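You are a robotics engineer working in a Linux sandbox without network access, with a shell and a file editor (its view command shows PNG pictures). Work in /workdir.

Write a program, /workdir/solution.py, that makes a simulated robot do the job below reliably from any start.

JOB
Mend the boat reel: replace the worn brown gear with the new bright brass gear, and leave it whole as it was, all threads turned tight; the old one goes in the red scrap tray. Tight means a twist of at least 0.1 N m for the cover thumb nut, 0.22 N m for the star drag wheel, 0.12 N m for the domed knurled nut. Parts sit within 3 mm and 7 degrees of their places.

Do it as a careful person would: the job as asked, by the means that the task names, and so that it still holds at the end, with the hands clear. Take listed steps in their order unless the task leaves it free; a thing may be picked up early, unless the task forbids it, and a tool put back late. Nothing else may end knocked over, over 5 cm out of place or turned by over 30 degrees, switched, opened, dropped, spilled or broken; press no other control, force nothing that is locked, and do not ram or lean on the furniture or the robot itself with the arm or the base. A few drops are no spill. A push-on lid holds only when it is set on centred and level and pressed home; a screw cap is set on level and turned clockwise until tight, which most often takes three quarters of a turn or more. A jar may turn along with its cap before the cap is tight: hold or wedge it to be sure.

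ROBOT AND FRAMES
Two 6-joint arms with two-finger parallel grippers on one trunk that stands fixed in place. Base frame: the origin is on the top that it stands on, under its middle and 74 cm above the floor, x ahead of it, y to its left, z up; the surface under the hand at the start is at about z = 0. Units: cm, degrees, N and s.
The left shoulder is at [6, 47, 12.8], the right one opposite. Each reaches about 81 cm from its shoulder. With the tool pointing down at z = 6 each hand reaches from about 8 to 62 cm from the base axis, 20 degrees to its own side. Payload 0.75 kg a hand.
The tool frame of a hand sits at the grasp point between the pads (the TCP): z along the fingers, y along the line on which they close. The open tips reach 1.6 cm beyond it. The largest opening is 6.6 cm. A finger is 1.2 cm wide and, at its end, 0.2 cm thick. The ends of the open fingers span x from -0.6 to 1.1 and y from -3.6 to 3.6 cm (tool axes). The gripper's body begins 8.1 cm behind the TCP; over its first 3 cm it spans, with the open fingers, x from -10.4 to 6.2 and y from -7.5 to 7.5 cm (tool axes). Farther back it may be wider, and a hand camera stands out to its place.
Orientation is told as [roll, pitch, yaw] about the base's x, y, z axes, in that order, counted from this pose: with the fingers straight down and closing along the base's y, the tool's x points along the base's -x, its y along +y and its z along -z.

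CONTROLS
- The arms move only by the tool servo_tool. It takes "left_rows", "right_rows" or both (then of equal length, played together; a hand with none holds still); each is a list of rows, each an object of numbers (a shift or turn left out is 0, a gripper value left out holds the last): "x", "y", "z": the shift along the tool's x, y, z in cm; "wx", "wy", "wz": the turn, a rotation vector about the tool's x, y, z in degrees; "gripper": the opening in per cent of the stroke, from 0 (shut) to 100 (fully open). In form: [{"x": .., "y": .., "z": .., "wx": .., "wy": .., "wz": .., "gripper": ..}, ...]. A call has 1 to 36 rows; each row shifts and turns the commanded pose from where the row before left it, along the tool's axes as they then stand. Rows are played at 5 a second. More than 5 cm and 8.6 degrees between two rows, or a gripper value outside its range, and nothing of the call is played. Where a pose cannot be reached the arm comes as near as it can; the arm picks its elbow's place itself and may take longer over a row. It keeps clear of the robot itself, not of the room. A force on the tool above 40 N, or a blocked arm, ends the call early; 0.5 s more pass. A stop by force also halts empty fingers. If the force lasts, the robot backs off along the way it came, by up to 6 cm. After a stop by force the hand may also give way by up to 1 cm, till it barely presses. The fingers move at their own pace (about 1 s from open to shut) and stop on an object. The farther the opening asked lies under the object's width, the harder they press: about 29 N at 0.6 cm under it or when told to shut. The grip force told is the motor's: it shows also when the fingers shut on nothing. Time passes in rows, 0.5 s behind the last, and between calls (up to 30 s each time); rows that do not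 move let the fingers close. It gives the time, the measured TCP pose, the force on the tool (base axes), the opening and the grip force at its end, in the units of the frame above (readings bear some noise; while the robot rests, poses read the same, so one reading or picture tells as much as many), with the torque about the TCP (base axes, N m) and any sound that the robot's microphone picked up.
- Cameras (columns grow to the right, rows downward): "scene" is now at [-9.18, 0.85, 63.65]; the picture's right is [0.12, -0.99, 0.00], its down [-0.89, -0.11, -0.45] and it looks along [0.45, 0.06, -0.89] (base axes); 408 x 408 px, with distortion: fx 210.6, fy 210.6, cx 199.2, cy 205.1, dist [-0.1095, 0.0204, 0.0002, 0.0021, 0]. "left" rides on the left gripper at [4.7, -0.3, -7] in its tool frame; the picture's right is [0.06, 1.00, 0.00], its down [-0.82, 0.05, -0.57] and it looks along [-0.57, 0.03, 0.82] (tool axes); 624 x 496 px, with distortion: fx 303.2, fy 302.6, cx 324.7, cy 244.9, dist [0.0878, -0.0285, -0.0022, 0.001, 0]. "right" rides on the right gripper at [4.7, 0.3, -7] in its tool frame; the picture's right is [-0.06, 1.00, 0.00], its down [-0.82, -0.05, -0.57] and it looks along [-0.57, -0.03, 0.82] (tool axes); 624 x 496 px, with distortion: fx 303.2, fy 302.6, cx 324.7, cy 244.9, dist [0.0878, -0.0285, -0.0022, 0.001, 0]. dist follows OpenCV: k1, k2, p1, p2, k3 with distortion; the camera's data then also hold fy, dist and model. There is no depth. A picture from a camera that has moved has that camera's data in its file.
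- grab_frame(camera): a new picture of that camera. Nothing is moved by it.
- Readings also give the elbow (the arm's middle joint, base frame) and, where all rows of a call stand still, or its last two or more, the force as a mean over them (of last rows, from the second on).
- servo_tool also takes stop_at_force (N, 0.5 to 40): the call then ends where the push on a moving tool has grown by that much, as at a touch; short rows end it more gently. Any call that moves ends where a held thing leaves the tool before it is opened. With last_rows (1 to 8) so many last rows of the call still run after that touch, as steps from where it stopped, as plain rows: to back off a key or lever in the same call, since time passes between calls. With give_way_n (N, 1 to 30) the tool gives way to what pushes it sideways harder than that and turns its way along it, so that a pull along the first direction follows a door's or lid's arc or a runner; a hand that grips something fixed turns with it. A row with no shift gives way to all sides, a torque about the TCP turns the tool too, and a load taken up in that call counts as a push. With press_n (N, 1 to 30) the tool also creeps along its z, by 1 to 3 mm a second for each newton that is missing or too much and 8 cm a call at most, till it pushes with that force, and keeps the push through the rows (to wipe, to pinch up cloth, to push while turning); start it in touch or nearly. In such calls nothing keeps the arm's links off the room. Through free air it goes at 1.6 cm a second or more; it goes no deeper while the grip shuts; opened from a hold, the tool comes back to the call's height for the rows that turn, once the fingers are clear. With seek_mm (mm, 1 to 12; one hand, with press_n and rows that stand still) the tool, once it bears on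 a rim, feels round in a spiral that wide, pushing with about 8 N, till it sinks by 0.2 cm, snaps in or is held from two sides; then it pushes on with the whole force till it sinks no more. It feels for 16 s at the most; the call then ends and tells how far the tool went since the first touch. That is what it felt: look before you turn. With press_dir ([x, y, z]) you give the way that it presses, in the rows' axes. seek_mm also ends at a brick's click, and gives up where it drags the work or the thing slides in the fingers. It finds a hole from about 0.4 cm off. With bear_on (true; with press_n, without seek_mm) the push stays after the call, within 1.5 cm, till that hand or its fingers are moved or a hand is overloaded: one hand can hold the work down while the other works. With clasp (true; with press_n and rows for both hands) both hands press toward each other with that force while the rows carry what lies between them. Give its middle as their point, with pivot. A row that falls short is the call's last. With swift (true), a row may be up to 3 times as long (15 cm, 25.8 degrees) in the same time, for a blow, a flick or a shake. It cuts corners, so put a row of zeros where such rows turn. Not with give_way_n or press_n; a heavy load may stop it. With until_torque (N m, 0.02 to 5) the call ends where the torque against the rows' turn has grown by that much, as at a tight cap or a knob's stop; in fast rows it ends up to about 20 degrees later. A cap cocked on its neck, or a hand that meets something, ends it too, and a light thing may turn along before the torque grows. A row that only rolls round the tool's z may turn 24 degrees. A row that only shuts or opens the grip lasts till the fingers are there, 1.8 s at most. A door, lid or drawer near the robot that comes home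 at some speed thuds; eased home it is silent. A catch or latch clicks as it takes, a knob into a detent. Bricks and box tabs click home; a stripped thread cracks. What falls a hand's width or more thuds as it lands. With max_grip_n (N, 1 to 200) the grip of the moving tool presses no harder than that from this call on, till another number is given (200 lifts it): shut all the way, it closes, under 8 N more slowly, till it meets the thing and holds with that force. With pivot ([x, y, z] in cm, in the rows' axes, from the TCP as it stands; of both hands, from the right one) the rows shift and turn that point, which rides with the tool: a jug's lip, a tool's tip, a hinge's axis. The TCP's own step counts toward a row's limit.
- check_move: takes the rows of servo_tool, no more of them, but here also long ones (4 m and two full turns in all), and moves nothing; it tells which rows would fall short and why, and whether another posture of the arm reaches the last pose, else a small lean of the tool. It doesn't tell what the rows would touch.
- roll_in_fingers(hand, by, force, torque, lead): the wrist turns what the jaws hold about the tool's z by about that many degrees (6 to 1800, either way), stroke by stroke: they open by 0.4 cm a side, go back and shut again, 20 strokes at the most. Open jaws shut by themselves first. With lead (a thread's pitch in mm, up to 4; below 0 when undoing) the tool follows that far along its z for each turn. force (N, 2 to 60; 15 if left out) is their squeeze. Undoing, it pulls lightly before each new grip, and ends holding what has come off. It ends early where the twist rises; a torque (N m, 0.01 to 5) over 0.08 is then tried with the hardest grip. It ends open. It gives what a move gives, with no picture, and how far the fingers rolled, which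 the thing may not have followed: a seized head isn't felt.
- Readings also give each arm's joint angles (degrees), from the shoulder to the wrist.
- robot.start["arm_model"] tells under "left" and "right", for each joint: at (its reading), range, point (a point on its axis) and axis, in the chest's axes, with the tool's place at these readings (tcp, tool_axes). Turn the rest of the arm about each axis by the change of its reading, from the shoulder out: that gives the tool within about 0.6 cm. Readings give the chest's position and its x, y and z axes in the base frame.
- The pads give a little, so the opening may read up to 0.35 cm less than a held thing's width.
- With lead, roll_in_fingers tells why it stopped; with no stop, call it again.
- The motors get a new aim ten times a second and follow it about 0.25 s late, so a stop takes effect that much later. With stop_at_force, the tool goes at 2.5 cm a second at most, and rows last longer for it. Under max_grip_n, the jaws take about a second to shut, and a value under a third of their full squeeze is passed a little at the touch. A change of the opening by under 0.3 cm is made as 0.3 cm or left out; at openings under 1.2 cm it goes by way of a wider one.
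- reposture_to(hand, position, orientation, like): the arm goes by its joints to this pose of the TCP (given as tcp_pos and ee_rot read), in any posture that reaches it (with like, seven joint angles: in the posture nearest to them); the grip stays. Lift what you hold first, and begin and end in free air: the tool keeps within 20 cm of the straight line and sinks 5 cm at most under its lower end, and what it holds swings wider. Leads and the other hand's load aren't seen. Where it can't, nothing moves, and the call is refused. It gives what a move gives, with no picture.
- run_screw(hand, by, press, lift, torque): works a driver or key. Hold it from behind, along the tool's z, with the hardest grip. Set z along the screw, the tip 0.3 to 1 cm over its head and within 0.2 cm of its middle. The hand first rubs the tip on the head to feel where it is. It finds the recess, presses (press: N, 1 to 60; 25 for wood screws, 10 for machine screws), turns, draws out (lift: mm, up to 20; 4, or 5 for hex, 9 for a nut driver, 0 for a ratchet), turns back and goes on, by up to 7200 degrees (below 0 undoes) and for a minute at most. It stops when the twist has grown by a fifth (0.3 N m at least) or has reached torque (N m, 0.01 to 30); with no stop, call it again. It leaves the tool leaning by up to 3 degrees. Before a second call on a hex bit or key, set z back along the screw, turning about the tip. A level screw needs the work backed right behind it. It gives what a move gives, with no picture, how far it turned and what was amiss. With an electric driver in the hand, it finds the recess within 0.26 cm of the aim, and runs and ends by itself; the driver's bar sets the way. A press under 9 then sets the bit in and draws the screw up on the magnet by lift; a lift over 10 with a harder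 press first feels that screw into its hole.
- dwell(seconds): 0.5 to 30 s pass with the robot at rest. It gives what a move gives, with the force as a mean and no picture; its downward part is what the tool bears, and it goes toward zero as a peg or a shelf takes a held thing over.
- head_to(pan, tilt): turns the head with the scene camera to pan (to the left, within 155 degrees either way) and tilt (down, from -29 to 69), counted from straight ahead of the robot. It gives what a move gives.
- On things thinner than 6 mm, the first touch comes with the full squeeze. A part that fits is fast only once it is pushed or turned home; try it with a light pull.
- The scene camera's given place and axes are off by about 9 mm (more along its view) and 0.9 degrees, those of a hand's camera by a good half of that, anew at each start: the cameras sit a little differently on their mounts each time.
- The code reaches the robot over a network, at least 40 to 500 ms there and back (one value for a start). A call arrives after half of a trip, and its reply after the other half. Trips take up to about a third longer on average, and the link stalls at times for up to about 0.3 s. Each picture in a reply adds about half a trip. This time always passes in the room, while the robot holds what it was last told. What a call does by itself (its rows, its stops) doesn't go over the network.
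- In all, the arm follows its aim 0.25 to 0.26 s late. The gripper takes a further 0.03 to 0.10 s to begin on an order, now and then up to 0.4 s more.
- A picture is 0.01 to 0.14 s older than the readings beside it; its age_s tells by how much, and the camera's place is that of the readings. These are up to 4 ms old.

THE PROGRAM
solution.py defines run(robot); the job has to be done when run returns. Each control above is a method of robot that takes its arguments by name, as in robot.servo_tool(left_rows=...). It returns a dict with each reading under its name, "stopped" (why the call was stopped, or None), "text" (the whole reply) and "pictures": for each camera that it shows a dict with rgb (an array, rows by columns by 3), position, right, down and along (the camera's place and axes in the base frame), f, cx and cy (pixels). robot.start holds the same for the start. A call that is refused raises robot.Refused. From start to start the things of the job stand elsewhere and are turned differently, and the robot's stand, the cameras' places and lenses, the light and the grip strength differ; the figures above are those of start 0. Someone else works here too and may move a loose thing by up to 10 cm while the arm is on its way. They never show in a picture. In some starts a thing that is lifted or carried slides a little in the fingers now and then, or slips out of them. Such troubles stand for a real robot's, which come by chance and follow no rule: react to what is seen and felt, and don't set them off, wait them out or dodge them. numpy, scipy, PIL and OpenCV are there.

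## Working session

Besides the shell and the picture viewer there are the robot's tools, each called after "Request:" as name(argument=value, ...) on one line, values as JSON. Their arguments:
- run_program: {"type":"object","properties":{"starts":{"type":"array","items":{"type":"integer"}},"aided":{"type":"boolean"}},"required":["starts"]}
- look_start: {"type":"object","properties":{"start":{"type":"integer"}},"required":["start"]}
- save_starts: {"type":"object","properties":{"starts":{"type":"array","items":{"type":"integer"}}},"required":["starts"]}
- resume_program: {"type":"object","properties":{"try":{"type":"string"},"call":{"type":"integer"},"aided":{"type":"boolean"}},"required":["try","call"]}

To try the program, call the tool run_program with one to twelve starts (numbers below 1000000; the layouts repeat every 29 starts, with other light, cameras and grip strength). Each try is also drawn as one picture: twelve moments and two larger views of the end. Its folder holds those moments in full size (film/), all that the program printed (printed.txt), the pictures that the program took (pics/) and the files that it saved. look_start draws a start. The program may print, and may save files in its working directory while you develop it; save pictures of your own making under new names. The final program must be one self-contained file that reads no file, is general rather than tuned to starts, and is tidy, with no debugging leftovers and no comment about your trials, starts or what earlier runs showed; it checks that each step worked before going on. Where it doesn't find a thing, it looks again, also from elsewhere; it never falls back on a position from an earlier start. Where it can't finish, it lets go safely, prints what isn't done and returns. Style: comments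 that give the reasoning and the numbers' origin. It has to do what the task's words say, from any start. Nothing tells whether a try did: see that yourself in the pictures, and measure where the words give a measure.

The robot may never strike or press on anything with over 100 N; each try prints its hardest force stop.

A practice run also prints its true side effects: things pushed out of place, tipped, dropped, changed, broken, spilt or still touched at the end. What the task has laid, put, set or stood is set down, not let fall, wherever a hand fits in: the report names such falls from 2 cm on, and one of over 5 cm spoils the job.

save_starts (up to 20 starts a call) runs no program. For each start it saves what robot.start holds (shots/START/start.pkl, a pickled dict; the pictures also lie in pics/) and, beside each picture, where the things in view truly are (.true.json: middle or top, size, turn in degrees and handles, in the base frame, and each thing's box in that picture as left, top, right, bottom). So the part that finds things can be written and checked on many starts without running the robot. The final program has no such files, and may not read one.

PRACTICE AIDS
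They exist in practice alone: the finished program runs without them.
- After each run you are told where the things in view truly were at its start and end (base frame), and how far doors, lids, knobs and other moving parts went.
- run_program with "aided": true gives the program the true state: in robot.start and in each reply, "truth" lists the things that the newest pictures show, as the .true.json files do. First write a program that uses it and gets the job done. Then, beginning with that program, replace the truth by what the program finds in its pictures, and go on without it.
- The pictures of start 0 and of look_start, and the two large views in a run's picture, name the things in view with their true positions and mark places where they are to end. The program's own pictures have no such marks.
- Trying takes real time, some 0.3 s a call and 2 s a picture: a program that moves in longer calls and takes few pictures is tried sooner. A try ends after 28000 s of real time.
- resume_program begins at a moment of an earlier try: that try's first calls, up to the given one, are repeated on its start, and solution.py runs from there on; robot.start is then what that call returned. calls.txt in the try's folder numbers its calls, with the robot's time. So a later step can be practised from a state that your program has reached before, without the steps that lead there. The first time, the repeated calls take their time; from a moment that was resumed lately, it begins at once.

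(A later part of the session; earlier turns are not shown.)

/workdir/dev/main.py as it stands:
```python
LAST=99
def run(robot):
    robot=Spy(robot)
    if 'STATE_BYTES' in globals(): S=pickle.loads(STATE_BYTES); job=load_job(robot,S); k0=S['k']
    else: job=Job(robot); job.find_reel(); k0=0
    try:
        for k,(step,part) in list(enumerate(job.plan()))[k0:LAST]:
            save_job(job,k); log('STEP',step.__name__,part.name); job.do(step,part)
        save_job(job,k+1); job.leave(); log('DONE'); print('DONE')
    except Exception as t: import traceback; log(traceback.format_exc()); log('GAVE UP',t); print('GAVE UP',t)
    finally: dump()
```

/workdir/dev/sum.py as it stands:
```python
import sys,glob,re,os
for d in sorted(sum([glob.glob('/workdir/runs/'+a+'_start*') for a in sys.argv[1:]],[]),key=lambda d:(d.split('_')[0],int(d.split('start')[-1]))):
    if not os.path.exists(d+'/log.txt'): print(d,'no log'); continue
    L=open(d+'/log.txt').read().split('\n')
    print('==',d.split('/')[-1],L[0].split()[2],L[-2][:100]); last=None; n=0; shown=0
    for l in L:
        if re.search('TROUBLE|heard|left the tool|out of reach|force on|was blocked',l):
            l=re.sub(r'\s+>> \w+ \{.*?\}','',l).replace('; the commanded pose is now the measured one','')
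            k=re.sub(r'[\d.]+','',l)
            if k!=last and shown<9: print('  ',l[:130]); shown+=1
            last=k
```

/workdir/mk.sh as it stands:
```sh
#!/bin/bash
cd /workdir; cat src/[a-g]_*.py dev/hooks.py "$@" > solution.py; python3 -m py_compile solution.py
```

View /workdir/m.png

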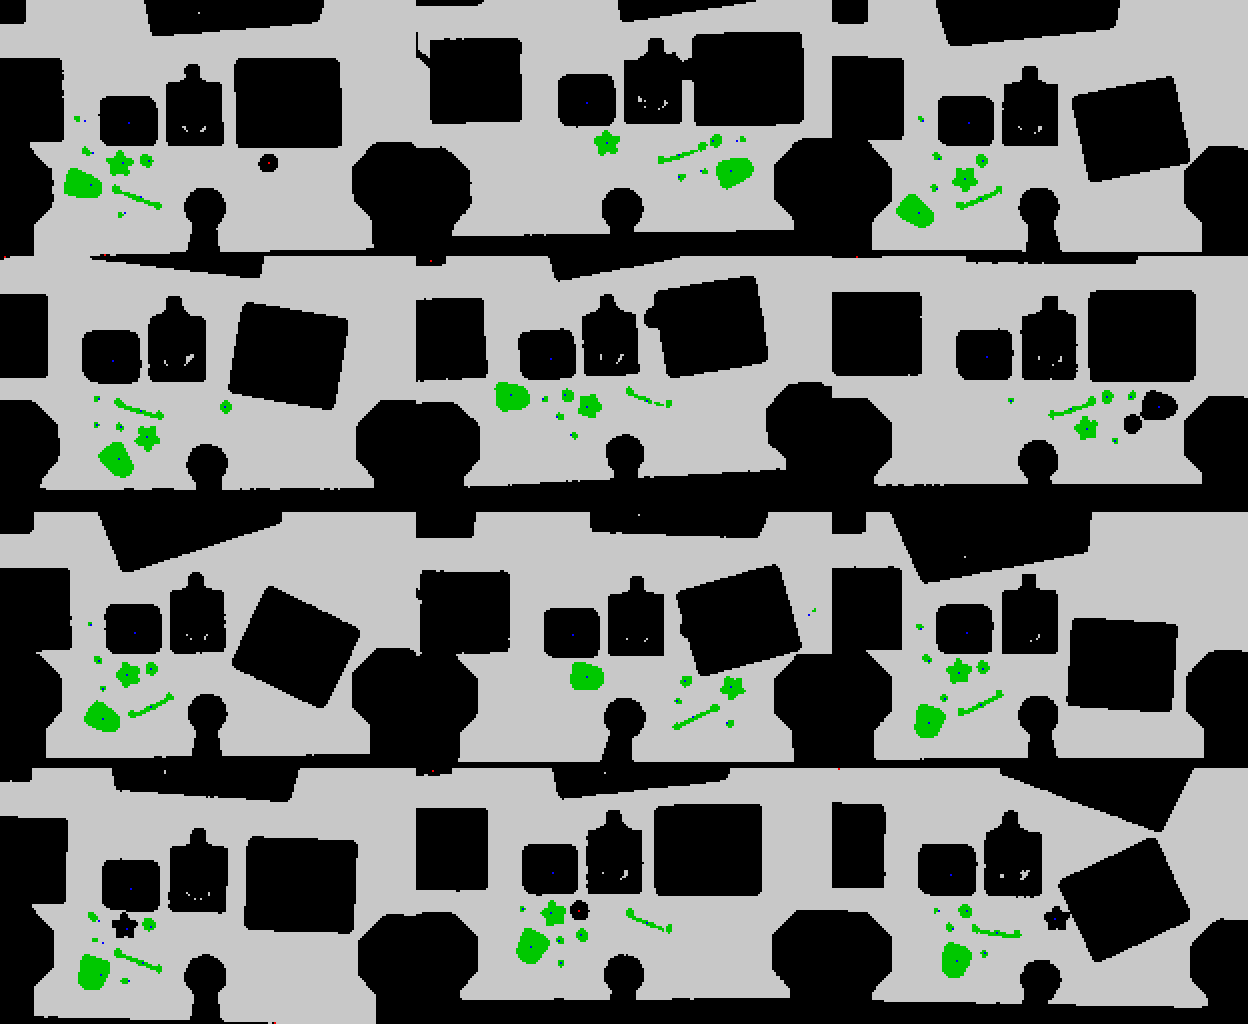

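```bash
cd /workdir && ./mk.sh dev/main.py; rm -rf backup/src_087; cp -r src backup/src_087
```

```text
(no output)
```

Request:
run_program(starts=[4011,4012,4013,4014,4015,4016,4017,4018,4019,4020], aided=true)

```text
start 4011: the program ran to its end; ended at 4093 s after 1934 calls; force stops 0; side effects: none; picture: runs/087_start4011/film.png
truly, at the start (base frame, cm): bright brass gear middle [15.8, -15.5, 1.6], turned 122.0 degrees; gear case cover middle [27.0, 6.0, 9.9], turned -90.0 degrees; twin knob handle middle [27.0, 4.7, 15.6], turned -90.0 degrees; cover thumb nut middle [29.1, 8.8, 11.3], turned -90.0 degrees; cover thumb nut middle [24.9, 8.8, 11.3], turned -90.0 degrees; star drag wheel middle [27.0, 4.5, 13.2], turned -90.0 degrees; domed knurled nut middle [27.0, 4.7, 15.3], turned -90.0 degrees; red scrap tray top [26.3, 23.0, 0.4], turned -90.0 degrees; red scrap tray middle [26.3, 23.0, 1.1], turned -90.0 degrees; surf reel spool middle [35.8, 43.8, 3.0], turned -90.0 degrees; clutch hood middle [25.3, 43.5, 1.7], turned -90.0 degrees; yellow parts board middle [20.4, -20.1, 0.9], turned -64.0 degrees; leaflet middle [53.1, -11.8, 13.3], turned -109.0 degrees
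truly, at the end (base frame, cm): gear case cover middle [27.0, 5.9, 9.9], turned -90.0 degrees; twin knob handle middle [27.0, 4.7, 15.6], turned -87.0 degrees; cover thumb nut middle [29.1, 8.8, 11.3], turned 42.0 degrees; cover thumb nut middle [24.9, 8.8, 11.3], turned 49.0 degrees; star drag wheel middle [27.2, 4.7, 13.2], turned -12.0 degrees; domed knurled nut middle [27.0, 4.7, 15.3], turned -98.0 degrees; worn brown gear middle [24.9, 22.6, 1.2], turned -123.0 degrees; red scrap tray top [25.3, 22.9, 0.4], turned -88.0 degrees; surf reel spool middle [35.8, 43.8, 3.0], turned -90.0 degrees; clutch hood middle [25.3, 43.5, 1.7], turned -90.0 degrees; roller clutch middle [24.8, 51.2, 1.6], turned -90.0 degrees; white parts board middle [32.2, 50.0, 0.8], turned -90.0 degrees; surf reel rotor middle [35.6, 55.5, 3.7], turned -90.0 degrees; pinion bearing middle [24.8, 57.8, 1.6], turned -90.0 degrees; red scrap tray middle [25.3, 22.9, 1.1], turned -88.0 degrees; yellow parts board middle [20.6, -20.5, 0.9], turned -64.0 degrees
DONE

start 4012: the program ran to its end; ended at 1736 s after 1163 calls; force stops 0; side effects: none; picture: runs/087_start4012/film.png
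truly, at the start (base frame, cm): bright brass gear middle [1.4, -16.2, 1.2], turned 116.0 degrees; gear case cover middle [22.0, 1.0, 9.9], turned -90.0 degrees; twin knob handle middle [22.0, -0.3, 15.6], turned -90.0 degrees; cover thumb nut middle [24.1, 3.8, 11.3], turned -90.0 degrees; cover thumb nut middle [19.9, 3.8, 11.3], turned -90.0 degrees; star drag wheel middle [22.0, -0.5, 13.2], turned -90.0 degrees; domed knurled nut middle [22.0, -0.3, 15.3], turned -90.0 degrees; red scrap tray top [21.3, 18.0, 0.4], turned -90.0 degrees; leaflet middle [48.6, -9.5, 13.3], turned -106.0 degrees; red scrap tray middle [21.3, 18.0, 1.1], turned -90.0 degrees; yellow parts board middle [15.3, -21.5, 0.9], turned -73.0 degrees; surf reel spool middle [30.8, 38.8, 3.0], turned -90.0 degrees; clutch hood middle [20.3, 38.5, 1.7], turned -90.0 degrees
truly, at the end (base frame, cm): gear case cover middle [22.0, 0.9, 9.9], turned -90.0 degrees; twin knob handle middle [22.0, -0.3, 15.6], turned -92.0 degrees; cover thumb nut middle [19.9, 3.8, 11.3], turned 160.0 degrees; star drag wheel middle [22.1, -0.1, 13.2], turned 63.0 degrees; domed knurled nut middle [22.0, -0.3, 15.3], turned 90.0 degrees; worn brown gear middle [20.9, 18.1, 1.2], turned -110.0 degrees; red scrap tray top [20.7, 17.9, 0.4], turned -89.0 degrees; surf reel spool middle [30.8, 38.8, 3.0], turned -90.0 degrees; clutch hood middle [20.3, 38.5, 1.7], turned -90.0 degrees; surf reel rotor middle [30.6, 50.5, 3.7], turned -90.0 degrees; white parts board middle [27.2, 45.0, 0.8], turned -90.0 degrees; roller clutch middle [19.8, 46.2, 1.6], turned -90.0 degrees; pinion bearing middle [19.8, 52.8, 1.6], turned -90.0 degrees; red scrap tray middle [20.7, 17.9, 1.1], turned -89.0 degrees; yellow parts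 board middle [15.3, -21.5, 0.9], turned -73.0 degrees; leaflet middle [55.7, 64.0, 13.3], turned -90.0 degrees
DONE

start 4013: the program ran to its end; ended at 1570 s after 1127 calls; force stops 0; side effects: none; picture: runs/087_start4013/film.png
truly, at the start (base frame, cm): bright brass gear middle [3.7, -16.2, 0.8], turned 49.0 degrees; gear case cover middle [27.0, -14.0, 9.9], turned -90.0 degrees; white spacer sleeve middle [27.0, -15.3, 11.5], turned -90.0 degrees; twin knob handle middle [27.0, -15.3, 15.6], turned -90.0 degrees; cover thumb nut middle [29.1, -11.2, 11.3], turned -90.0 degrees; cover thumb nut middle [24.9, -11.2, 11.3], turned -90.0 degrees; star drag wheel middle [27.0, -15.5, 13.2], turned -90.0 degrees; domed knurled nut middle [27.0, -15.3, 15.3], turned -90.0 degrees; red scrap tray top [26.3, 3.0, 0.4], turned -90.0 degrees; yellow parts board middle [31.2, -36.0, 0.9], turned -90.0 degrees; surf reel rotor middle [35.6, 35.5, 3.7], turned -90.0 degrees; pinion bearing middle [24.8, 37.8, 1.6], turned -90.0 degrees; roller clutch middle [24.8, 31.2, 1.6], turned -90.0 degrees; white parts board middle [32.2, 30.0, 0.8], turned -90.0 degrees; leaflet middle [55.6, -17.9, 13.3], turned -93.0 degrees; surf reel spool middle [35.8, 23.8, 3.0], turned -90.0 degrees
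truly, at the end (base frame, cm): gear case cover middle [27.0, -14.0, 9.9], turned -90.0 degrees; white spacer sleeve middle [27.0, -15.3, 11.5], turned -93.0 degrees; twin knob handle middle [27.0, -15.3, 15.6], turned -90.0 degrees; cover thumb nut middle [24.9, -11.2, 11.3], turned 82.0 degrees; star drag wheel middle [27.2, -15.4, 13.2], turned -26.0 degrees; domed knurled nut middle [27.0, -15.3, 15.3], turned 117.0 degrees; worn brown gear middle [26.9, 3.3, 1.2], turned -65.0 degrees; red scrap tray top [26.3, 3.1, 0.4], turned -90.0 degrees; surf reel rotor middle [35.6, 35.5, 3.7], turned -90.0 degrees; pinion bearing middle [24.8, 37.8, 1.6], turned -90.0 degrees; roller clutch middle [24.8, 31.2, 1.6], turned -90.0 degrees; yellow parts board middle [31.2, -36.0, 0.9], turned -90.0 degrees; white parts board middle [32.2, 30.0, 0.8], turned -90.0 degrees; surf reel spool middle [35.8, 23.8, 3.0], turned -90.0 degrees; clutch hood middle [25.3, 23.5, 1.7], turned -90.0 degrees; leaflet middle [60.7, 49.0, 13.3], turned -90.0 degrees
DONE

start 4014: the program ran to its end; ended at 1800 s after 1222 calls; force stops 0; side effects: none; picture: runs/087_start4014/film.png
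truly, at the start (base frame, cm): bright brass gear middle [14.4, 10.1, 0.8], turned 64.0 degrees; gear case cover middle [27.0, -4.0, 9.9], turned -90.0 degrees; twin knob handle middle [27.0, -5.3, 15.6], turned -90.0 degrees; cover thumb nut middle [29.1, -1.2, 11.3], turned -90.0 degrees; cover thumb nut middle [24.9, -1.2, 11.3], turned -90.0 degrees; star drag wheel middle [27.0, -5.5, 13.2], turned -90.0 degrees; domed knurled nut middle [27.0, -5.3, 15.3], turned -90.0 degrees; red scrap tray top [26.3, 13.0, 0.4], turned -90.0 degrees; red scrap tray middle [26.3, 13.0, 1.1], turned -90.0 degrees; yellow parts board middle [31.2, -26.0, 0.9], turned -90.0 degrees; clutch hood middle [25.3, 33.5, 1.7], turned -90.0 degrees; surf reel spool middle [35.8, 33.8, 3.0], turned -90.0 degrees; roller clutch middle [24.8, 41.2, 1.6], turned -90.0 degrees; leaflet middle [63.3, -8.6, 13.3], turned -91.0 degrees; white parts board middle [32.2, 40.0, 0.8], turned -90.0 degrees
truly, at the end (base frame, cm): gear case cover middle [27.0, -4.1, 9.9], turned -89.0 degrees; twin knob handle middle [27.0, -5.3, 15.6], turned -91.0 degrees; cover thumb nut middle [24.9, -1.2, 11.3], turned 83.0 degrees; star drag wheel middle [27.2, -5.4, 13.2], turned -24.0 degrees; domed knurled nut middle [27.0, -5.3, 15.3], turned 101.0 degrees; worn brown gear middle [26.0, 12.7, 1.2], turned -64.0 degrees; red scrap tray top [26.3, 13.0, 0.4], turned -90.0 degrees; surf reel spool middle [35.8, 33.8, 3.0], turned -90.0 degrees; surf reel rotor middle [35.6, 45.5, 3.7], turned -90.0 degrees; roller clutch middle [24.8, 41.2, 1.6], turned -90.0 degrees; clutch hood middle [25.3, 33.5, 1.7], turned -90.0 degrees; pinion bearing middle [24.8, 47.8, 1.6], turned -90.0 degrees; white parts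 board middle [32.2, 40.0, 0.8], turned -90.0 degrees; yellow parts board middle [31.2, -26.0, 0.9], turned -90.0 degrees; red scrap tray middle [26.3, 13.0, 1.1], turned -90.0 degrees; leaflet middle [60.7, 59.0, 13.3], turned -90.0 degrees
DONE

start 4015: the program ran to its end; ended at 2076 s after 1122 calls; force stops 0; side effects: none; picture: runs/087_start4015/film.png
truly, at the start (base frame, cm): bright brass gear middle [11.2, -15.6, 0.8], turned 178.0 degrees; gear case cover middle [22.0, 1.0, 9.9], turned -90.0 degrees; twin knob handle middle [22.0, -0.3, 15.6], turned -90.0 degrees; cover thumb nut middle [24.1, 3.8, 11.3], turned -90.0 degrees; cover thumb nut middle [19.9, 3.8, 11.3], turned -90.0 degrees; star drag wheel middle [22.0, -0.5, 13.2], turned -90.0 degrees; domed knurled nut middle [22.0, -0.3, 15.3], turned -90.0 degrees; red scrap tray top [21.3, 18.0, 0.4], turned -90.0 degrees; red scrap tray middle [21.3, 18.0, 1.1], turned -90.0 degrees; yellow parts board middle [26.2, -21.0, 0.9], turned -90.0 degrees; leaflet middle [54.5, -7.5, 13.3], turned -85.0 degrees; surf reel spool middle [30.8, 38.8, 3.0], turned -90.0 degrees; clutch hood middle [20.3, 38.5, 1.7], turned -90.0 degrees; white parts board middle [27.2, 45.0, 0.8], turned -90.0 degrees
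truly, at the end (base frame, cm): gear case cover middle [22.0, 1.0, 9.9], turned -90.0 degrees; twin knob handle middle [22.0, -0.3, 15.6], turned -91.0 degrees; cover thumb nut middle [24.1, 3.8, 11.3], turned 123.0 degrees; cover thumb nut middle [19.9, 3.8, 11.3], turned 9.0 degrees; star drag wheel middle [21.8, -0.1, 13.2], turned 135.0 degrees; domed knurled nut middle [22.0, -0.3, 15.3], turned 70.0 degrees; worn brown gear middle [21.5, 17.9, 1.2], turned -81.0 degrees; red scrap tray top [21.3, 18.0, 0.4], turned -90.0 degrees; surf reel spool middle [30.8, 38.8, 3.0], turned -90.0 degrees; surf reel rotor middle [30.6, 50.5, 3.7], turned -90.0 degrees; clutch hood middle [20.3, 38.5, 1.7], turned -90.0 degrees; white parts board middle [27.2, 45.0, 0.8], turned -90.0 degrees; roller clutch middle [19.8, 46.2, 1.6], turned -90.0 degrees; pinion bearing middle [19.8, 52.8, 1.6], turned -90.0 degrees; yellow parts board middle [26.2, -21.0, 0.9], turned -90.0 degrees; red scrap tray middle [21.3, 18.0, 1.1], turned -90.0 degrees
DONE

start 4016: the program ran to its end; ended at 1962 s after 1203 calls; force stops 0; side effects: none; picture: runs/087_start4016/film.png
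truly, at the start (base frame, cm): bright brass gear middle [33.6, -16.8, 1.2], turned -46.0 degrees; gear case cover middle [27.0, -9.0, 9.9], turned -90.0 degrees; white spacer sleeve middle [27.0, -10.3, 11.5], turned -90.0 degrees; twin knob handle middle [27.0, -10.3, 15.6], turned -90.0 degrees; cover thumb nut middle [29.1, -6.2, 11.3], turned -90.0 degrees; cover thumb nut middle [24.9, -6.2, 11.3], turned -90.0 degrees; star drag wheel middle [27.0, -10.5, 13.2], turned -90.0 degrees; domed knurled nut middle [27.0, -10.3, 15.3], turned -90.0 degrees; red scrap tray top [26.3, 8.0, 0.4], turned -90.0 degrees; surf reel rotor middle [35.6, 40.5, 3.7], turned -90.0 degrees; pinion bearing middle [24.8, 42.8, 1.6], turned -90.0 degrees; yellow parts board middle [31.2, -31.0, 0.9], turned -90.0 degrees; roller clutch middle [24.8, 36.2, 1.6], turned -90.0 degrees; white parts board middle [32.2, 35.0, 0.8], turned -90.0 degrees; surf reel spool middle [35.8, 28.8, 3.0], turned -90.0 degrees; clutch hood middle [25.3, 28.5, 1.7], turned -90.0 degrees
truly, at the end (base frame, cm): gear case cover middle [27.0, -9.1, 9.9], turned -90.0 degrees; twin knob handle middle [27.0, -10.3, 15.6], turned -89.0 degrees; cover thumb nut middle [24.9, -6.2, 11.3], turned 116.0 degrees; star drag wheel middle [27.2, -10.4, 13.2], turned -25.0 degrees; domed knurled nut middle [27.0, -10.3, 15.3], turned 100.0 degrees; worn brown gear middle [26.0, 7.8, 1.2], turned -24.0 degrees; red scrap tray top [26.3, 7.9, 0.4], turned -90.0 degrees; surf reel rotor middle [35.6, 40.5, 3.7], turned -90.0 degrees; pinion bearing middle [24.8, 42.8, 1.6], turned -90.0 degrees; roller clutch middle [24.8, 36.2, 1.6], turned -90.0 degrees; surf reel spool middle [35.8, 28.8, 3.0], turned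 -90.0 degrees; white parts board middle [32.2, 35.0, 0.8], turned -90.0 degrees; clutch hood middle [25.3, 28.5, 1.7], turned -90.0 degrees; yellow parts board middle [31.2, -31.0, 0.9], turned -90.0 degrees; leaflet middle [60.7, 54.0, 13.3], turned -90.0 degrees; leaflet middle [58.3, -20.0, 13.3], turned -82.0 degrees
DONE

start 4017: the program ran to its end; ended at 1781 s after 1182 calls; force stops 0; side effects: none; picture: runs/087_start4017/film.png
truly, at the start (base frame, cm): bright brass gear middle [16.4, -18.9, 1.6], turned 155.0 degrees; gear case cover middle [22.0, 1.0, 9.9], turned -90.0 degrees; twin knob handle middle [22.0, -0.3, 15.6], turned -90.0 degrees; cover thumb nut middle [24.1, 3.8, 11.3], turned -90.0 degrees; cover thumb nut middle [19.9, 3.8, 11.3], turned -90.0 degrees; star drag wheel middle [22.0, -0.5, 13.2], turned -90.0 degrees; domed knurled nut middle [22.0, -0.3, 15.3], turned -90.0 degrees; red scrap tray top [21.3, 18.0, 0.4], turned -90.0 degrees; red scrap tray middle [21.3, 18.0, 1.1], turned -90.0 degrees; leaflet middle [52.8, 3.1, 13.3], turned -82.0 degrees; yellow parts board middle [20.3, -23.1, 0.9], turned -78.0 degrees; surf reel spool middle [30.8, 38.8, 3.0], turned -90.0 degrees; clutch hood middle [20.3, 38.5, 1.7], turned -90.0 degrees; white parts board middle [27.2, 45.0, 0.8], turned -90.0 degrees; roller clutch middle [19.8, 46.2, 1.6], turned -90.0 degrees; surf reel rotor middle [30.6, 50.5, 3.7], turned -90.0 degrees
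truly, at the end (base frame, cm): gear case cover middle [22.0, 1.0, 9.9], turned -89.0 degrees; white spacer sleeve middle [22.0, -0.3, 11.5], turned -88.0 degrees; twin knob handle middle [22.0, -0.3, 15.6], turned -90.0 degrees; cover thumb nut middle [24.1, 3.8, 11.3], turned -12.0 degrees; cover thumb nut middle [19.9, 3.8, 11.3], turned -37.0 degrees; star drag wheel middle [21.8, -0.1, 13.2], turned 134.0 degrees; domed knurled nut middle [22.0, -0.3, 15.3], turned 24.0 degrees; worn brown gear middle [21.2, 18.3, 1.2], turned -93.0 degrees; red scrap tray top [21.3, 18.0, 0.4], turned -90.0 degrees; surf reel spool middle [30.8, 38.8, 3.0], turned -90.0 degrees; surf reel rotor middle [30.6, 50.5, 3.7], turned -90.0 degrees; clutch hood middle [20.3, 38.5, 1.7], turned -90.0 degrees; white parts board middle [27.2, 45.0, 0.8], turned -90.0 degrees; roller clutch middle [19.8, 46.2, 1.6], turned -90.0 degrees; pinion bearing middle [19.8, 52.8, 1.6], turned -90.0 degrees; yellow parts board middle [20.3, -23.1, 0.9], turned -78.0 degrees
DONE

start 4018: the program ran to its end; ended at 1679 s after 1202 calls; force stops 0; side effects: none; picture: runs/087_start4018/film.png
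truly, at the start (base frame, cm): bright brass gear middle [22.3, -19.6, 1.6], turned -105.0 degrees; gear case cover middle [27.0, 6.0, 9.9], turned -90.0 degrees; twin knob handle middle [27.0, 4.7, 15.6], turned -90.0 degrees; cover thumb nut middle [29.1, 8.8, 11.3], turned -90.0 degrees; cover thumb nut middle [24.9, 8.8, 11.3], turned -90.0 degrees; star drag wheel middle [27.0, 4.5, 13.2], turned -90.0 degrees; domed knurled nut middle [27.0, 4.7, 15.3], turned -90.0 degrees; red scrap tray top [26.3, 23.0, 0.4], turned -90.0 degrees; red scrap tray middle [26.3, 23.0, 1.1], turned -90.0 degrees; leaflet middle [58.0, 6.8, 13.3], turned -97.0 degrees; surf reel spool middle [35.8, 43.8, 3.0], turned -90.0 degrees; clutch hood middle [25.3, 43.5, 1.7], turned -90.0 degrees; yellow parts board middle [26.9, -19.9, 0.9], turned -100.0 degrees
truly, at the end (base frame, cm): gear case cover middle [27.0, 5.9, 9.9], turned -90.0 degrees; twin knob handle middle [27.0, 4.7, 15.6], turned -91.0 degrees; cover thumb nut middle [29.1, 8.8, 11.3], turned 52.0 degrees; cover thumb nut middle [24.9, 8.8, 11.3], turned 17.0 degrees; star drag wheel middle [26.8, 4.9, 13.2], turned 133.0 degrees; domed knurled nut middle [27.0, 4.7, 15.3], turned 24.0 degrees; worn brown gear middle [25.9, 22.8, 1.2], turned -77.0 degrees; red scrap tray top [26.3, 23.0, 0.4], turned -90.0 degrees; surf reel spool middle [35.8, 43.8, 3.0], turned -90.0 degrees; clutch hood middle [25.3, 43.5, 1.7], turned -90.0 degrees; roller clutch middle [24.8, 51.2, 1.6], turned -90.0 degrees; white parts board middle [32.2, 50.0, 0.8], turned -90.0 degrees; surf reel rotor middle [35.6, 55.5, 3.7], turned -90.0 degrees; pinion bearing middle [24.8, 57.8, 1.6], turned -90.0 degrees; red scrap tray middle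 [26.3, 23.0, 1.1], turned -90.0 degrees; yellow parts board middle [26.9, -19.9, 0.9], turned -100.0 degrees
DONE

start 4019: the program ran to its end; ended at 1827 s after 1221 calls; force stops 0; side effects: none; picture: runs/087_start4019/film.png
truly, at the start (base frame, cm): bright brass gear middle [34.7, -9.1, 1.2], turned 20.0 degrees; gear case cover middle [27.0, 1.0, 9.9], turned -90.0 degrees; twin knob handle middle [27.0, -0.3, 15.6], turned -90.0 degrees; cover thumb nut middle [29.1, 3.8, 11.3], turned -90.0 degrees; cover thumb nut middle [24.9, 3.8, 11.3], turned -90.0 degrees; star drag wheel middle [27.0, -0.5, 13.2], turned -90.0 degrees; domed knurled nut middle [27.0, -0.3, 15.3], turned -90.0 degrees; red scrap tray top [26.3, 18.0, 0.4], turned -90.0 degrees; red scrap tray middle [26.3, 18.0, 1.1], turned -90.0 degrees; yellow parts board middle [31.9, -23.8, 0.9], turned -83.0 degrees; surf reel spool middle [35.8, 38.8, 3.0], turned -90.0 degrees; clutch hood middle [25.3, 38.5, 1.7], turned -90.0 degrees; leaflet middle [58.2, -4.2, 13.3], turned -81.0 degrees; white parts board middle [32.2, 45.0, 0.8], turned -90.0 degrees; roller clutch middle [24.8, 46.2, 1.6], turned -90.0 degrees; surf reel rotor middle [35.6, 50.5, 3.7], turned -90.0 degrees
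truly, at the end (base frame, cm): gear case cover middle [26.9, 1.0, 9.9], turned -90.0 degrees; twin knob handle middle [27.0, -0.3, 15.6], turned 88.0 degrees; cover thumb nut middle [29.1, 3.8, 11.3], turned 90.0 degrees; cover thumb nut middle [24.9, 3.8, 11.3], turned 79.0 degrees; star drag wheel middle [27.1, -0.1, 13.2], turned 61.0 degrees; domed knurled nut middle [27.0, -0.3, 15.3], turned 99.0 degrees; worn brown gear middle [25.9, 17.4, 1.2], turned -112.0 degrees; red scrap tray top [26.3, 18.0, 0.4], turned -90.0 degrees; surf reel spool middle [35.8, 38.8, 3.0], turned -90.0 degrees; clutch hood middle [25.3, 38.5, 1.7], turned -90.0 degrees; roller clutch middle [24.8, 46.2, 1.6], turned -90.0 degrees; surf reel rotor middle [35.6, 50.5, 3.7], turned -90.0 degrees; white parts board middle [32.2, 45.0, 0.8], turned -90.0 degrees; pinion bearing middle [24.8, 52.8, 1.6], turned -90.0 degrees; yellow parts board middle [31.9, -23.8, 0.9], turned -83.0 degrees; red scrap tray middle [26.3, 18.0, 1.1], turned -90.0 degrees
DONE

start 4020: the program ran to its end; ended at 1724 s after 1190 calls; force stops 0; side effects: none; picture: runs/087_start4020/film.png
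truly, at the start (base frame, cm): bright brass gear middle [9.4, -23.6, 0.8], turned -130.0 degrees; gear case cover middle [27.0, -4.0, 9.9], turned -90.0 degrees; white spacer sleeve middle [27.0, -5.3, 11.5], turned -90.0 degrees; twin knob handle middle [27.0, -5.3, 15.6], turned -90.0 degrees; cover thumb nut middle [29.1, -1.2, 11.3], turned -90.0 degrees; cover thumb nut middle [24.9, -1.2, 11.3], turned -90.0 degrees; star drag wheel middle [27.0, -5.5, 13.2], turned -90.0 degrees; domed knurled nut middle [27.0, -5.3, 15.3], turned -90.0 degrees; red scrap tray top [26.3, 13.0, 0.4], turned -90.0 degrees; surf reel rotor middle [35.6, 45.5, 3.7], turned -90.0 degrees; pinion bearing middle [24.8, 47.8, 1.6], turned -90.0 degrees; roller clutch middle [24.8, 41.2, 1.6], turned -90.0 degrees; yellow parts board middle [31.2, -26.0, 0.9], turned -90.0 degrees; surf reel spool middle [35.8, 33.8, 3.0], turned -90.0 degrees; white parts board middle [32.2, 40.0, 0.8], turned -90.0 degrees; clutch hood middle [25.3, 33.5, 1.7], turned -90.0 degrees
truly, at the end (base frame, cm): gear case cover middle [27.0, -4.1, 9.9], turned -90.0 degrees; twin knob handle middle [27.0, -5.3, 15.6], turned -89.0 degrees; cover thumb nut middle [24.9, -1.2, 11.3], turned 30.0 degrees; star drag wheel middle [27.2, -5.3, 13.2], turned -10.0 degrees; domed knurled nut middle [27.0, -5.3, 15.3], turned 50.0 degrees; worn brown gear middle [26.6, 13.2, 1.2], turned -22.0 degrees; red scrap tray top [26.3, 13.0, 0.4], turned -90.0 degrees; surf reel spool middle [35.8, 33.8, 3.0], turned -90.0 degrees; surf reel rotor middle [35.6, 45.5, 3.7], turned -90.0 degrees; roller clutch middle [24.8, 41.2, 1.6], turned -90.0 degrees; clutch hood middle [25.3, 33.5, 1.7], turned -90.0 degrees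; pinion bearing middle [24.8, 47.8, 1.6], turned -90.0 degrees; white parts board middle [32.2, 40.0, 0.8], turned -90.0 degrees; yellow parts board middle [31.2, -26.0, 0.9], turned -90.0 degrees; red scrap tray middle [26.3, 13.0, 1.1], turned -90.0 degrees; leaflet middle [60.7, 59.0, 13.3], turned -90.0 degrees
DONE
```

```bash
cd /workdir && python3 dev/sum.py 087; grep -l UNEXPECTED runs/087*/log.txt; cp backup/final_080.py solution.py
```

```text
== 087_start4011 left [1934] DONE
   [180] stopped in row 1 (left hand): the held thing left the tool
   [180] TROUBLE the star drag wheel does not come off
   [1181] heard: thud | stopped in row 8 (left hand): the held thing left the tool
   [1181] TROUBLE the left arm was stopped on its way (stopped in row 8 (left hand): the held thing left the tool)
   [1226] TROUBLE the fingers do not get down round the domed nut
   [1386] TROUBLE the domed nut is not where it was
   [1471] TROUBLE the fingers did not get hold of the domed nut
   [1522] TROUBLE the domed nut is not where it was
   [1652] TROUBLE the fingers did not get hold of the domed nut
== 087_start4012 left [1163] DONE
   [903] stopped in row 1 (left hand): the held thing left the tool
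   [903] TROUBLE the left arm was stopped on its way (stopped in row 1 (left hand): the held thing left the tool)
== 087_start4013 right [1127] DONE
== 087_start4014 right [1222] DONE
== 087_start4015 left [1122] DONE
== 087_start4016 right [1203] DONE
== 087_start4017 left [1182] DONE
   [736] TROUBLE the far thumb nut is not where it was
== 087_start4018 left [1202] DONE
== 087_start4019 left [1221] DONE
   [1041] TROUBLE the handle is not where it was
== 087_start4020 right [1190] DONE
```

```bash
cd /workdir && grep "handle" runs/087_start4019/log.txt | grep -E "onbench|search|picked|TROUBLE|laid" | cut -c1-200; for s in 4013 4020 4015; do echo == $s; awk '/STEP mount star/{f=1} /STEP mount handle/{f=0} f' runs/087_start$s/log.txt | grep -E "turn|lowered|onpin|>>" | cut -c1-200; done
```

```text
[125] laid handle [ 14.59  -3.58  -0.02  -0.63  -0.2  -20.39]
[126] onbench p0126 handle 0.66 0.0 [14.55 -3.61  1.57] lean 0 TRUE [13.3, -4.4, 1.7] y-112 t0
[1041] onbench p1041 handle 0.13 0.0 [10.98 -3.16  1.63] lean 0 TRUE [8.5, -6.9, 1.7] y-111 t0
[1041] TROUBLE the handle is not where it was
[1047] search handle p1047 [(0.78, array([ 9.87, -6.33,  0.4 ]), 0)] TRUE [8.5, -6.9, 1.7] y-111 t0
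[1051] onbench p1051 handle 0.71 0.0 [ 9.84 -6.26  1.56] lean 0 TRUE [8.5, -6.9, 1.7] y-111 t0
[1058] onbench p1058 handle 0.76 0.0 [ 9.99 -6.1   1.5 ] lean 0 TRUE [8.5, -6.9, 1.7] y-111 t0
[1062] onbench p1062 handle 0.67 0.0 [ 9.88 -6.22  1.55] lean 0 TRUE [8.5, -6.9, 1.7] y-111 t0
[1080] picked handle 1.69 [-0.17  0.12 -0.08 -1.16 -2.25 -0.45] skew -2
== 4013
[900] lowered star drag wheel [  0.02   0.05   0.42   1.72   0.01 -71.98] [3.8 5.  4.9] 
[904] onpin p0904 star drag wheel 0.71 [ 0.01  0.03  0.5  -1.56  1.    1.38] TRUE [27.2, -15.4, 13.6] y-18 t0
[914] turn star drag wheel -264 1176 {'until_torque': 0.08} Tz 0.08 w 5.46 [0.04 0.58 2.03] 
[918] onpin p0918 star drag wheel 0.61 [ 0.    0.03  0.42 -1.99  1.4  25.71] TRUE [27.0, -15.1, 13.5] y78 t0
[923] turn star drag wheel -289 887 {'until_torque': 0.08} Tz 0.09 w 5.46 [0.02 0.48 2.01] 
[927] onpin p0927 star drag wheel 0.6 [ 0.01  0.04  0.33 -1.96  1.25 25.31] TRUE [26.8, -15.2, 13.4] y150 t0
[930] turn star drag wheel -288 599 {'until_torque': 0.08} Tz 0.07 w 5.46 [0.02 0.49 2.03] 
[934] onpin p0934 star drag wheel 0.61 [ 0.01  0.05  0.22 -1.94  1.37 26.14] TRUE [26.8, -15.5, 13.3] y-137 t0
[939] turn star drag wheel -289 310 {'until_torque': 0.08} Tz 0.05 w 5.46 [0.02 0.49 1.84] 
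[942] onpin p0942 star drag wheel 0.68 [ 0.01  0.07  0.09 -0.79  0.13 24.63] TRUE [27.1, -15.5, 13.2] y-65 t0
[946] turn star drag wheel -288 22 {'until_torque': 0.08} Tz 0.1 w 5.46 [0.01 0.55 1.68] 
[949] onpin p0949 star drag wheel 0.6 [ 0.01  0.04  0.09 -2.14  1.53 27.29] TRUE [27.2, -15.3, 13.2] y8 t0
[953]    >> servo_tool {'until_torque': 0.08} stopped in row 3 (right hand): the torque grew by the amount asked; the commanded pose is now the measured one
[953] turn star drag wheel -18 4 {'until_torque': 0.08} Tz -0.16 w 5.46 [0.38 0.   1.68] 
[956] onpin p0956 star drag wheel 0.89 [-0.01  0.01  0.03 -0.48 -0.34  8.05] TRUE [27.2, -15.3, 13.2] y-10 t0
[966]    >> servo_tool {'until_torque': 0.33999999999999997} stopped in row 9 (right hand): the torque grew by the amount asked; the commanded pose is now the measured one
[966] turn star drag wheel -14 -10 {'until_torque': 0.33999999999999997} Tz -0.11 w 5.46 [-0.09 -0.45  1.6 ] 
[969]    >> servo_tool {'until_torque': 0.33999999999999997} stopped in row 4 (right hand): the torque grew by the amount asked; the commanded pose is now the measured one
[969] turn star drag wheel -3 -13 {'until_torque': 0.33999999999999997} Tz -0.4 w 5.46 [-0.12 -0.44  1.6 ] 
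[972] onpin p0972 star drag wheel 0.89 [-0.    0.01 -0.05 -0.15 -0.64 -8.18] TRUE [27.2, -15.4, 13.2] y-26 t0
== 4020
[954] lowered star drag wheel [  0.03   0.04   0.35  -0.36  -0.06 -71.88] [ 3.4  7.3 10.8] 
[958] onpin p0958 star drag wheel 0.9 [ 0.01  0.05  0.38 -0.38  0.28  0.15] TRUE [27.2, -5.4, 13.6] y-18 t0
[961] turn star drag wheel -263 1177 {'until_torque': 0.08} Tz 0.06 w 5.48 [0.09 0.5  1.84] 
[965] onpin p0965 star drag wheel 0.91 [-0.    0.04  0.27 -0.41  1.03 25.86] TRUE [27.0, -5.1, 13.5] y80 t0
[971] turn star drag wheel -289 888 {'until_torque': 0.08} Tz 0.0 w 5.48 [0.08 0.49 1.88] 
[974] onpin p0974 star drag wheel 0.8 [ 0.    0.04  0.2  -1.01  1.26 26.62] TRUE [26.8, -5.2, 13.4] y152 t0
[979] turn star drag wheel -290 598 {'until_torque': 0.08} Tz 0.13 w 5.48 [0.08 0.49 1.83] 
[982] onpin p0982 star drag wheel 0.9 [ 0.    0.05  0.15 -1.03  1.02 25.98] TRUE [26.8, -5.5, 13.3] y-136 t0
[985] turn star drag wheel -288 311 {'until_torque': 0.08} Tz 0.09 w 5.48 [0.06 0.52 1.81] 
[989] onpin p0989 star drag wheel 0.89 [-0.    0.04  0.05 -0.6   1.06 28.2 ] TRUE [27.1, -5.5, 13.2] y-62 t0
[999] turn star drag wheel -291 20 {'until_torque': 0.08} Tz 0.05 w 5.48 [0.07 0.45 1.78] 
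[1003] onpin p1003 star drag wheel 0.85 [ 0.    0.05 -0.02 -0.78  1.16 26.93] TRUE [27.2, -5.3, 13.2] y8 t0
[1010]    >> servo_tool {'until_torque': 0.08} stopped in row 3 (right hand): the torque grew by the amount asked; the commanded pose is now the measured one
[1010] turn star drag wheel -5 15 {'until_torque': 0.08} Tz -0.19 w 5.48 [0.4  0.07 1.48] 
[1013] onpin p1013 star drag wheel 0.88 [ 0.03  0.03  0.   -0.35  0.5  21.46] TRUE [27.2, -5.3, 13.2] y3 t0
[1022]    >> servo_tool {'until_torque': 0.33999999999999997} stopped in row 8 (right hand): the torque grew by the amount asked; the commanded pose is now the measured one
[1022] turn star drag wheel -11 3 {'until_torque': 0.33999999999999997} Tz -0.07 w 5.48 [ 0.09 -0.38  1.83] 
[1025]    >> servo_tool {'until_torque': 0.33999999999999997} stopped in row 4 (right hand): the torque grew by the amount asked; the commanded pose is now the measured one
[1025] turn star drag wheel -2 1 {'until_torque': 0.33999999999999997} Tz -0.44 w 5.48 [ 0.08 -0.43  1.83] 
[1028] onpin p1028 star drag wheel 0.89 [ 0.02  0.    0.03 -0.85  0.41  8.05] TRUE [27.2, -5.3, 13.2] y-10 t0
== 4015
[897] lowered star drag wheel [   0.04    0.05    0.39    0.02   -0.98 -144.12] [  3.7 -12.4  11.1] 
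[901] onpin p0901 star drag wheel 0.9 [-0.    0.04  0.42 -0.14  0.04 -0.31] TRUE [21.9, -0.1, 13.6] y126 t0
[906] turn star drag wheel -249 1191 {'until_torque': 0.08} Tz 0.06 w 5.47 [ 0.32 -0.32  2.08] 
[910] onpin p0910 star drag wheel 0.86 [ -0.01   0.     0.32   0.31   0.09 -30.34] TRUE [21.9, -0.5, 13.5] y-120 t0
[919]    >> servo_tool {'until_torque': 0.08} stopped in row 9 (left hand): the torque grew by the amount asked; the commanded pose is now the measured one
[919] turn star drag wheel -64 1127 {'until_torque': 0.08} Tz -0.03 w 5.47 [-0.53  0.04  2.04] 
[922] onpin p0922 star drag wheel 0.83 [ -0.05   0.01   0.28   0.36  -0.25 -21.54] TRUE [21.8, -0.3, 13.5] y177 t0
[929] turn star drag wheel -300 827 {'until_torque': 0.08} Tz 0.06 w 5.47 [ 0.33 -0.36  1.6 ] 
[933] onpin p0933 star drag wheel 0.89 [ -0.02   0.02   0.22   0.22  -0.02 -30.99] TRUE [21.9, -0.5, 13.4] y-121 t0
[945] turn star drag wheel -290 537 {'until_torque': 0.08} Tz 0.05 w 5.47 [ 0.33 -0.33  1.87] 
[949] onpin p0949 star drag wheel 0.87 [ -0.02   0.01   0.1    0.28  -0.19 -30.58] TRUE [22.1, -0.5, 13.3] y-48 t0
[954] turn star drag wheel -291 247 {'until_torque': 0.08} Tz 0.03 w 5.47 [ 0.34 -0.33  1.71] 
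[958] onpin p0958 star drag wheel 0.88 [ -0.01   0.02   0.06   0.07  -0.08 -30.05] TRUE [22.2, -0.2, 13.2] y24 t0
[962]    >> servo_tool {'until_torque': 0.08} stopped in row 31 (left hand): the torque grew by the amount asked; the commanded pose is now the measured one
[962] turn star drag wheel -238 8 {'until_torque': 0.08} Tz -0.19 w 5.47 [0.45 0.05 1.67] 
[965] onpin p0965 star drag wheel 0.84 [ 0.02  0.04 -0.   -0.52  0.08 21.49] TRUE [21.8, -0.2, 13.2] y148 t0
[969]    >> servo_tool {'until_torque': 0.33999999999999997} stopped in row 8 (left hand): the torque grew by the amount asked; the commanded pose is now the measured one
[969] turn star drag wheel -12 -4 {'until_torque': 0.33999999999999997} Tz -0.08 w 5.47 [-0.32  0.29  1.62] 
[972]    >> servo_tool {'until_torque': 0.33999999999999997} stopped in row 3 (left hand): the torque grew by the amount asked; the commanded pose is now the measured one
[972] turn star drag wheel -2 -6 {'until_torque': 0.33999999999999997} Tz -0.21 w 5.47 [-0.27  0.27  1.62] 
[975] onpin p0975 star drag wheel 0.85 [ 0.01  0.01  0.   -0.09  0.47  8.19] TRUE [21.8, -0.1, 13.2] y135 t0
```

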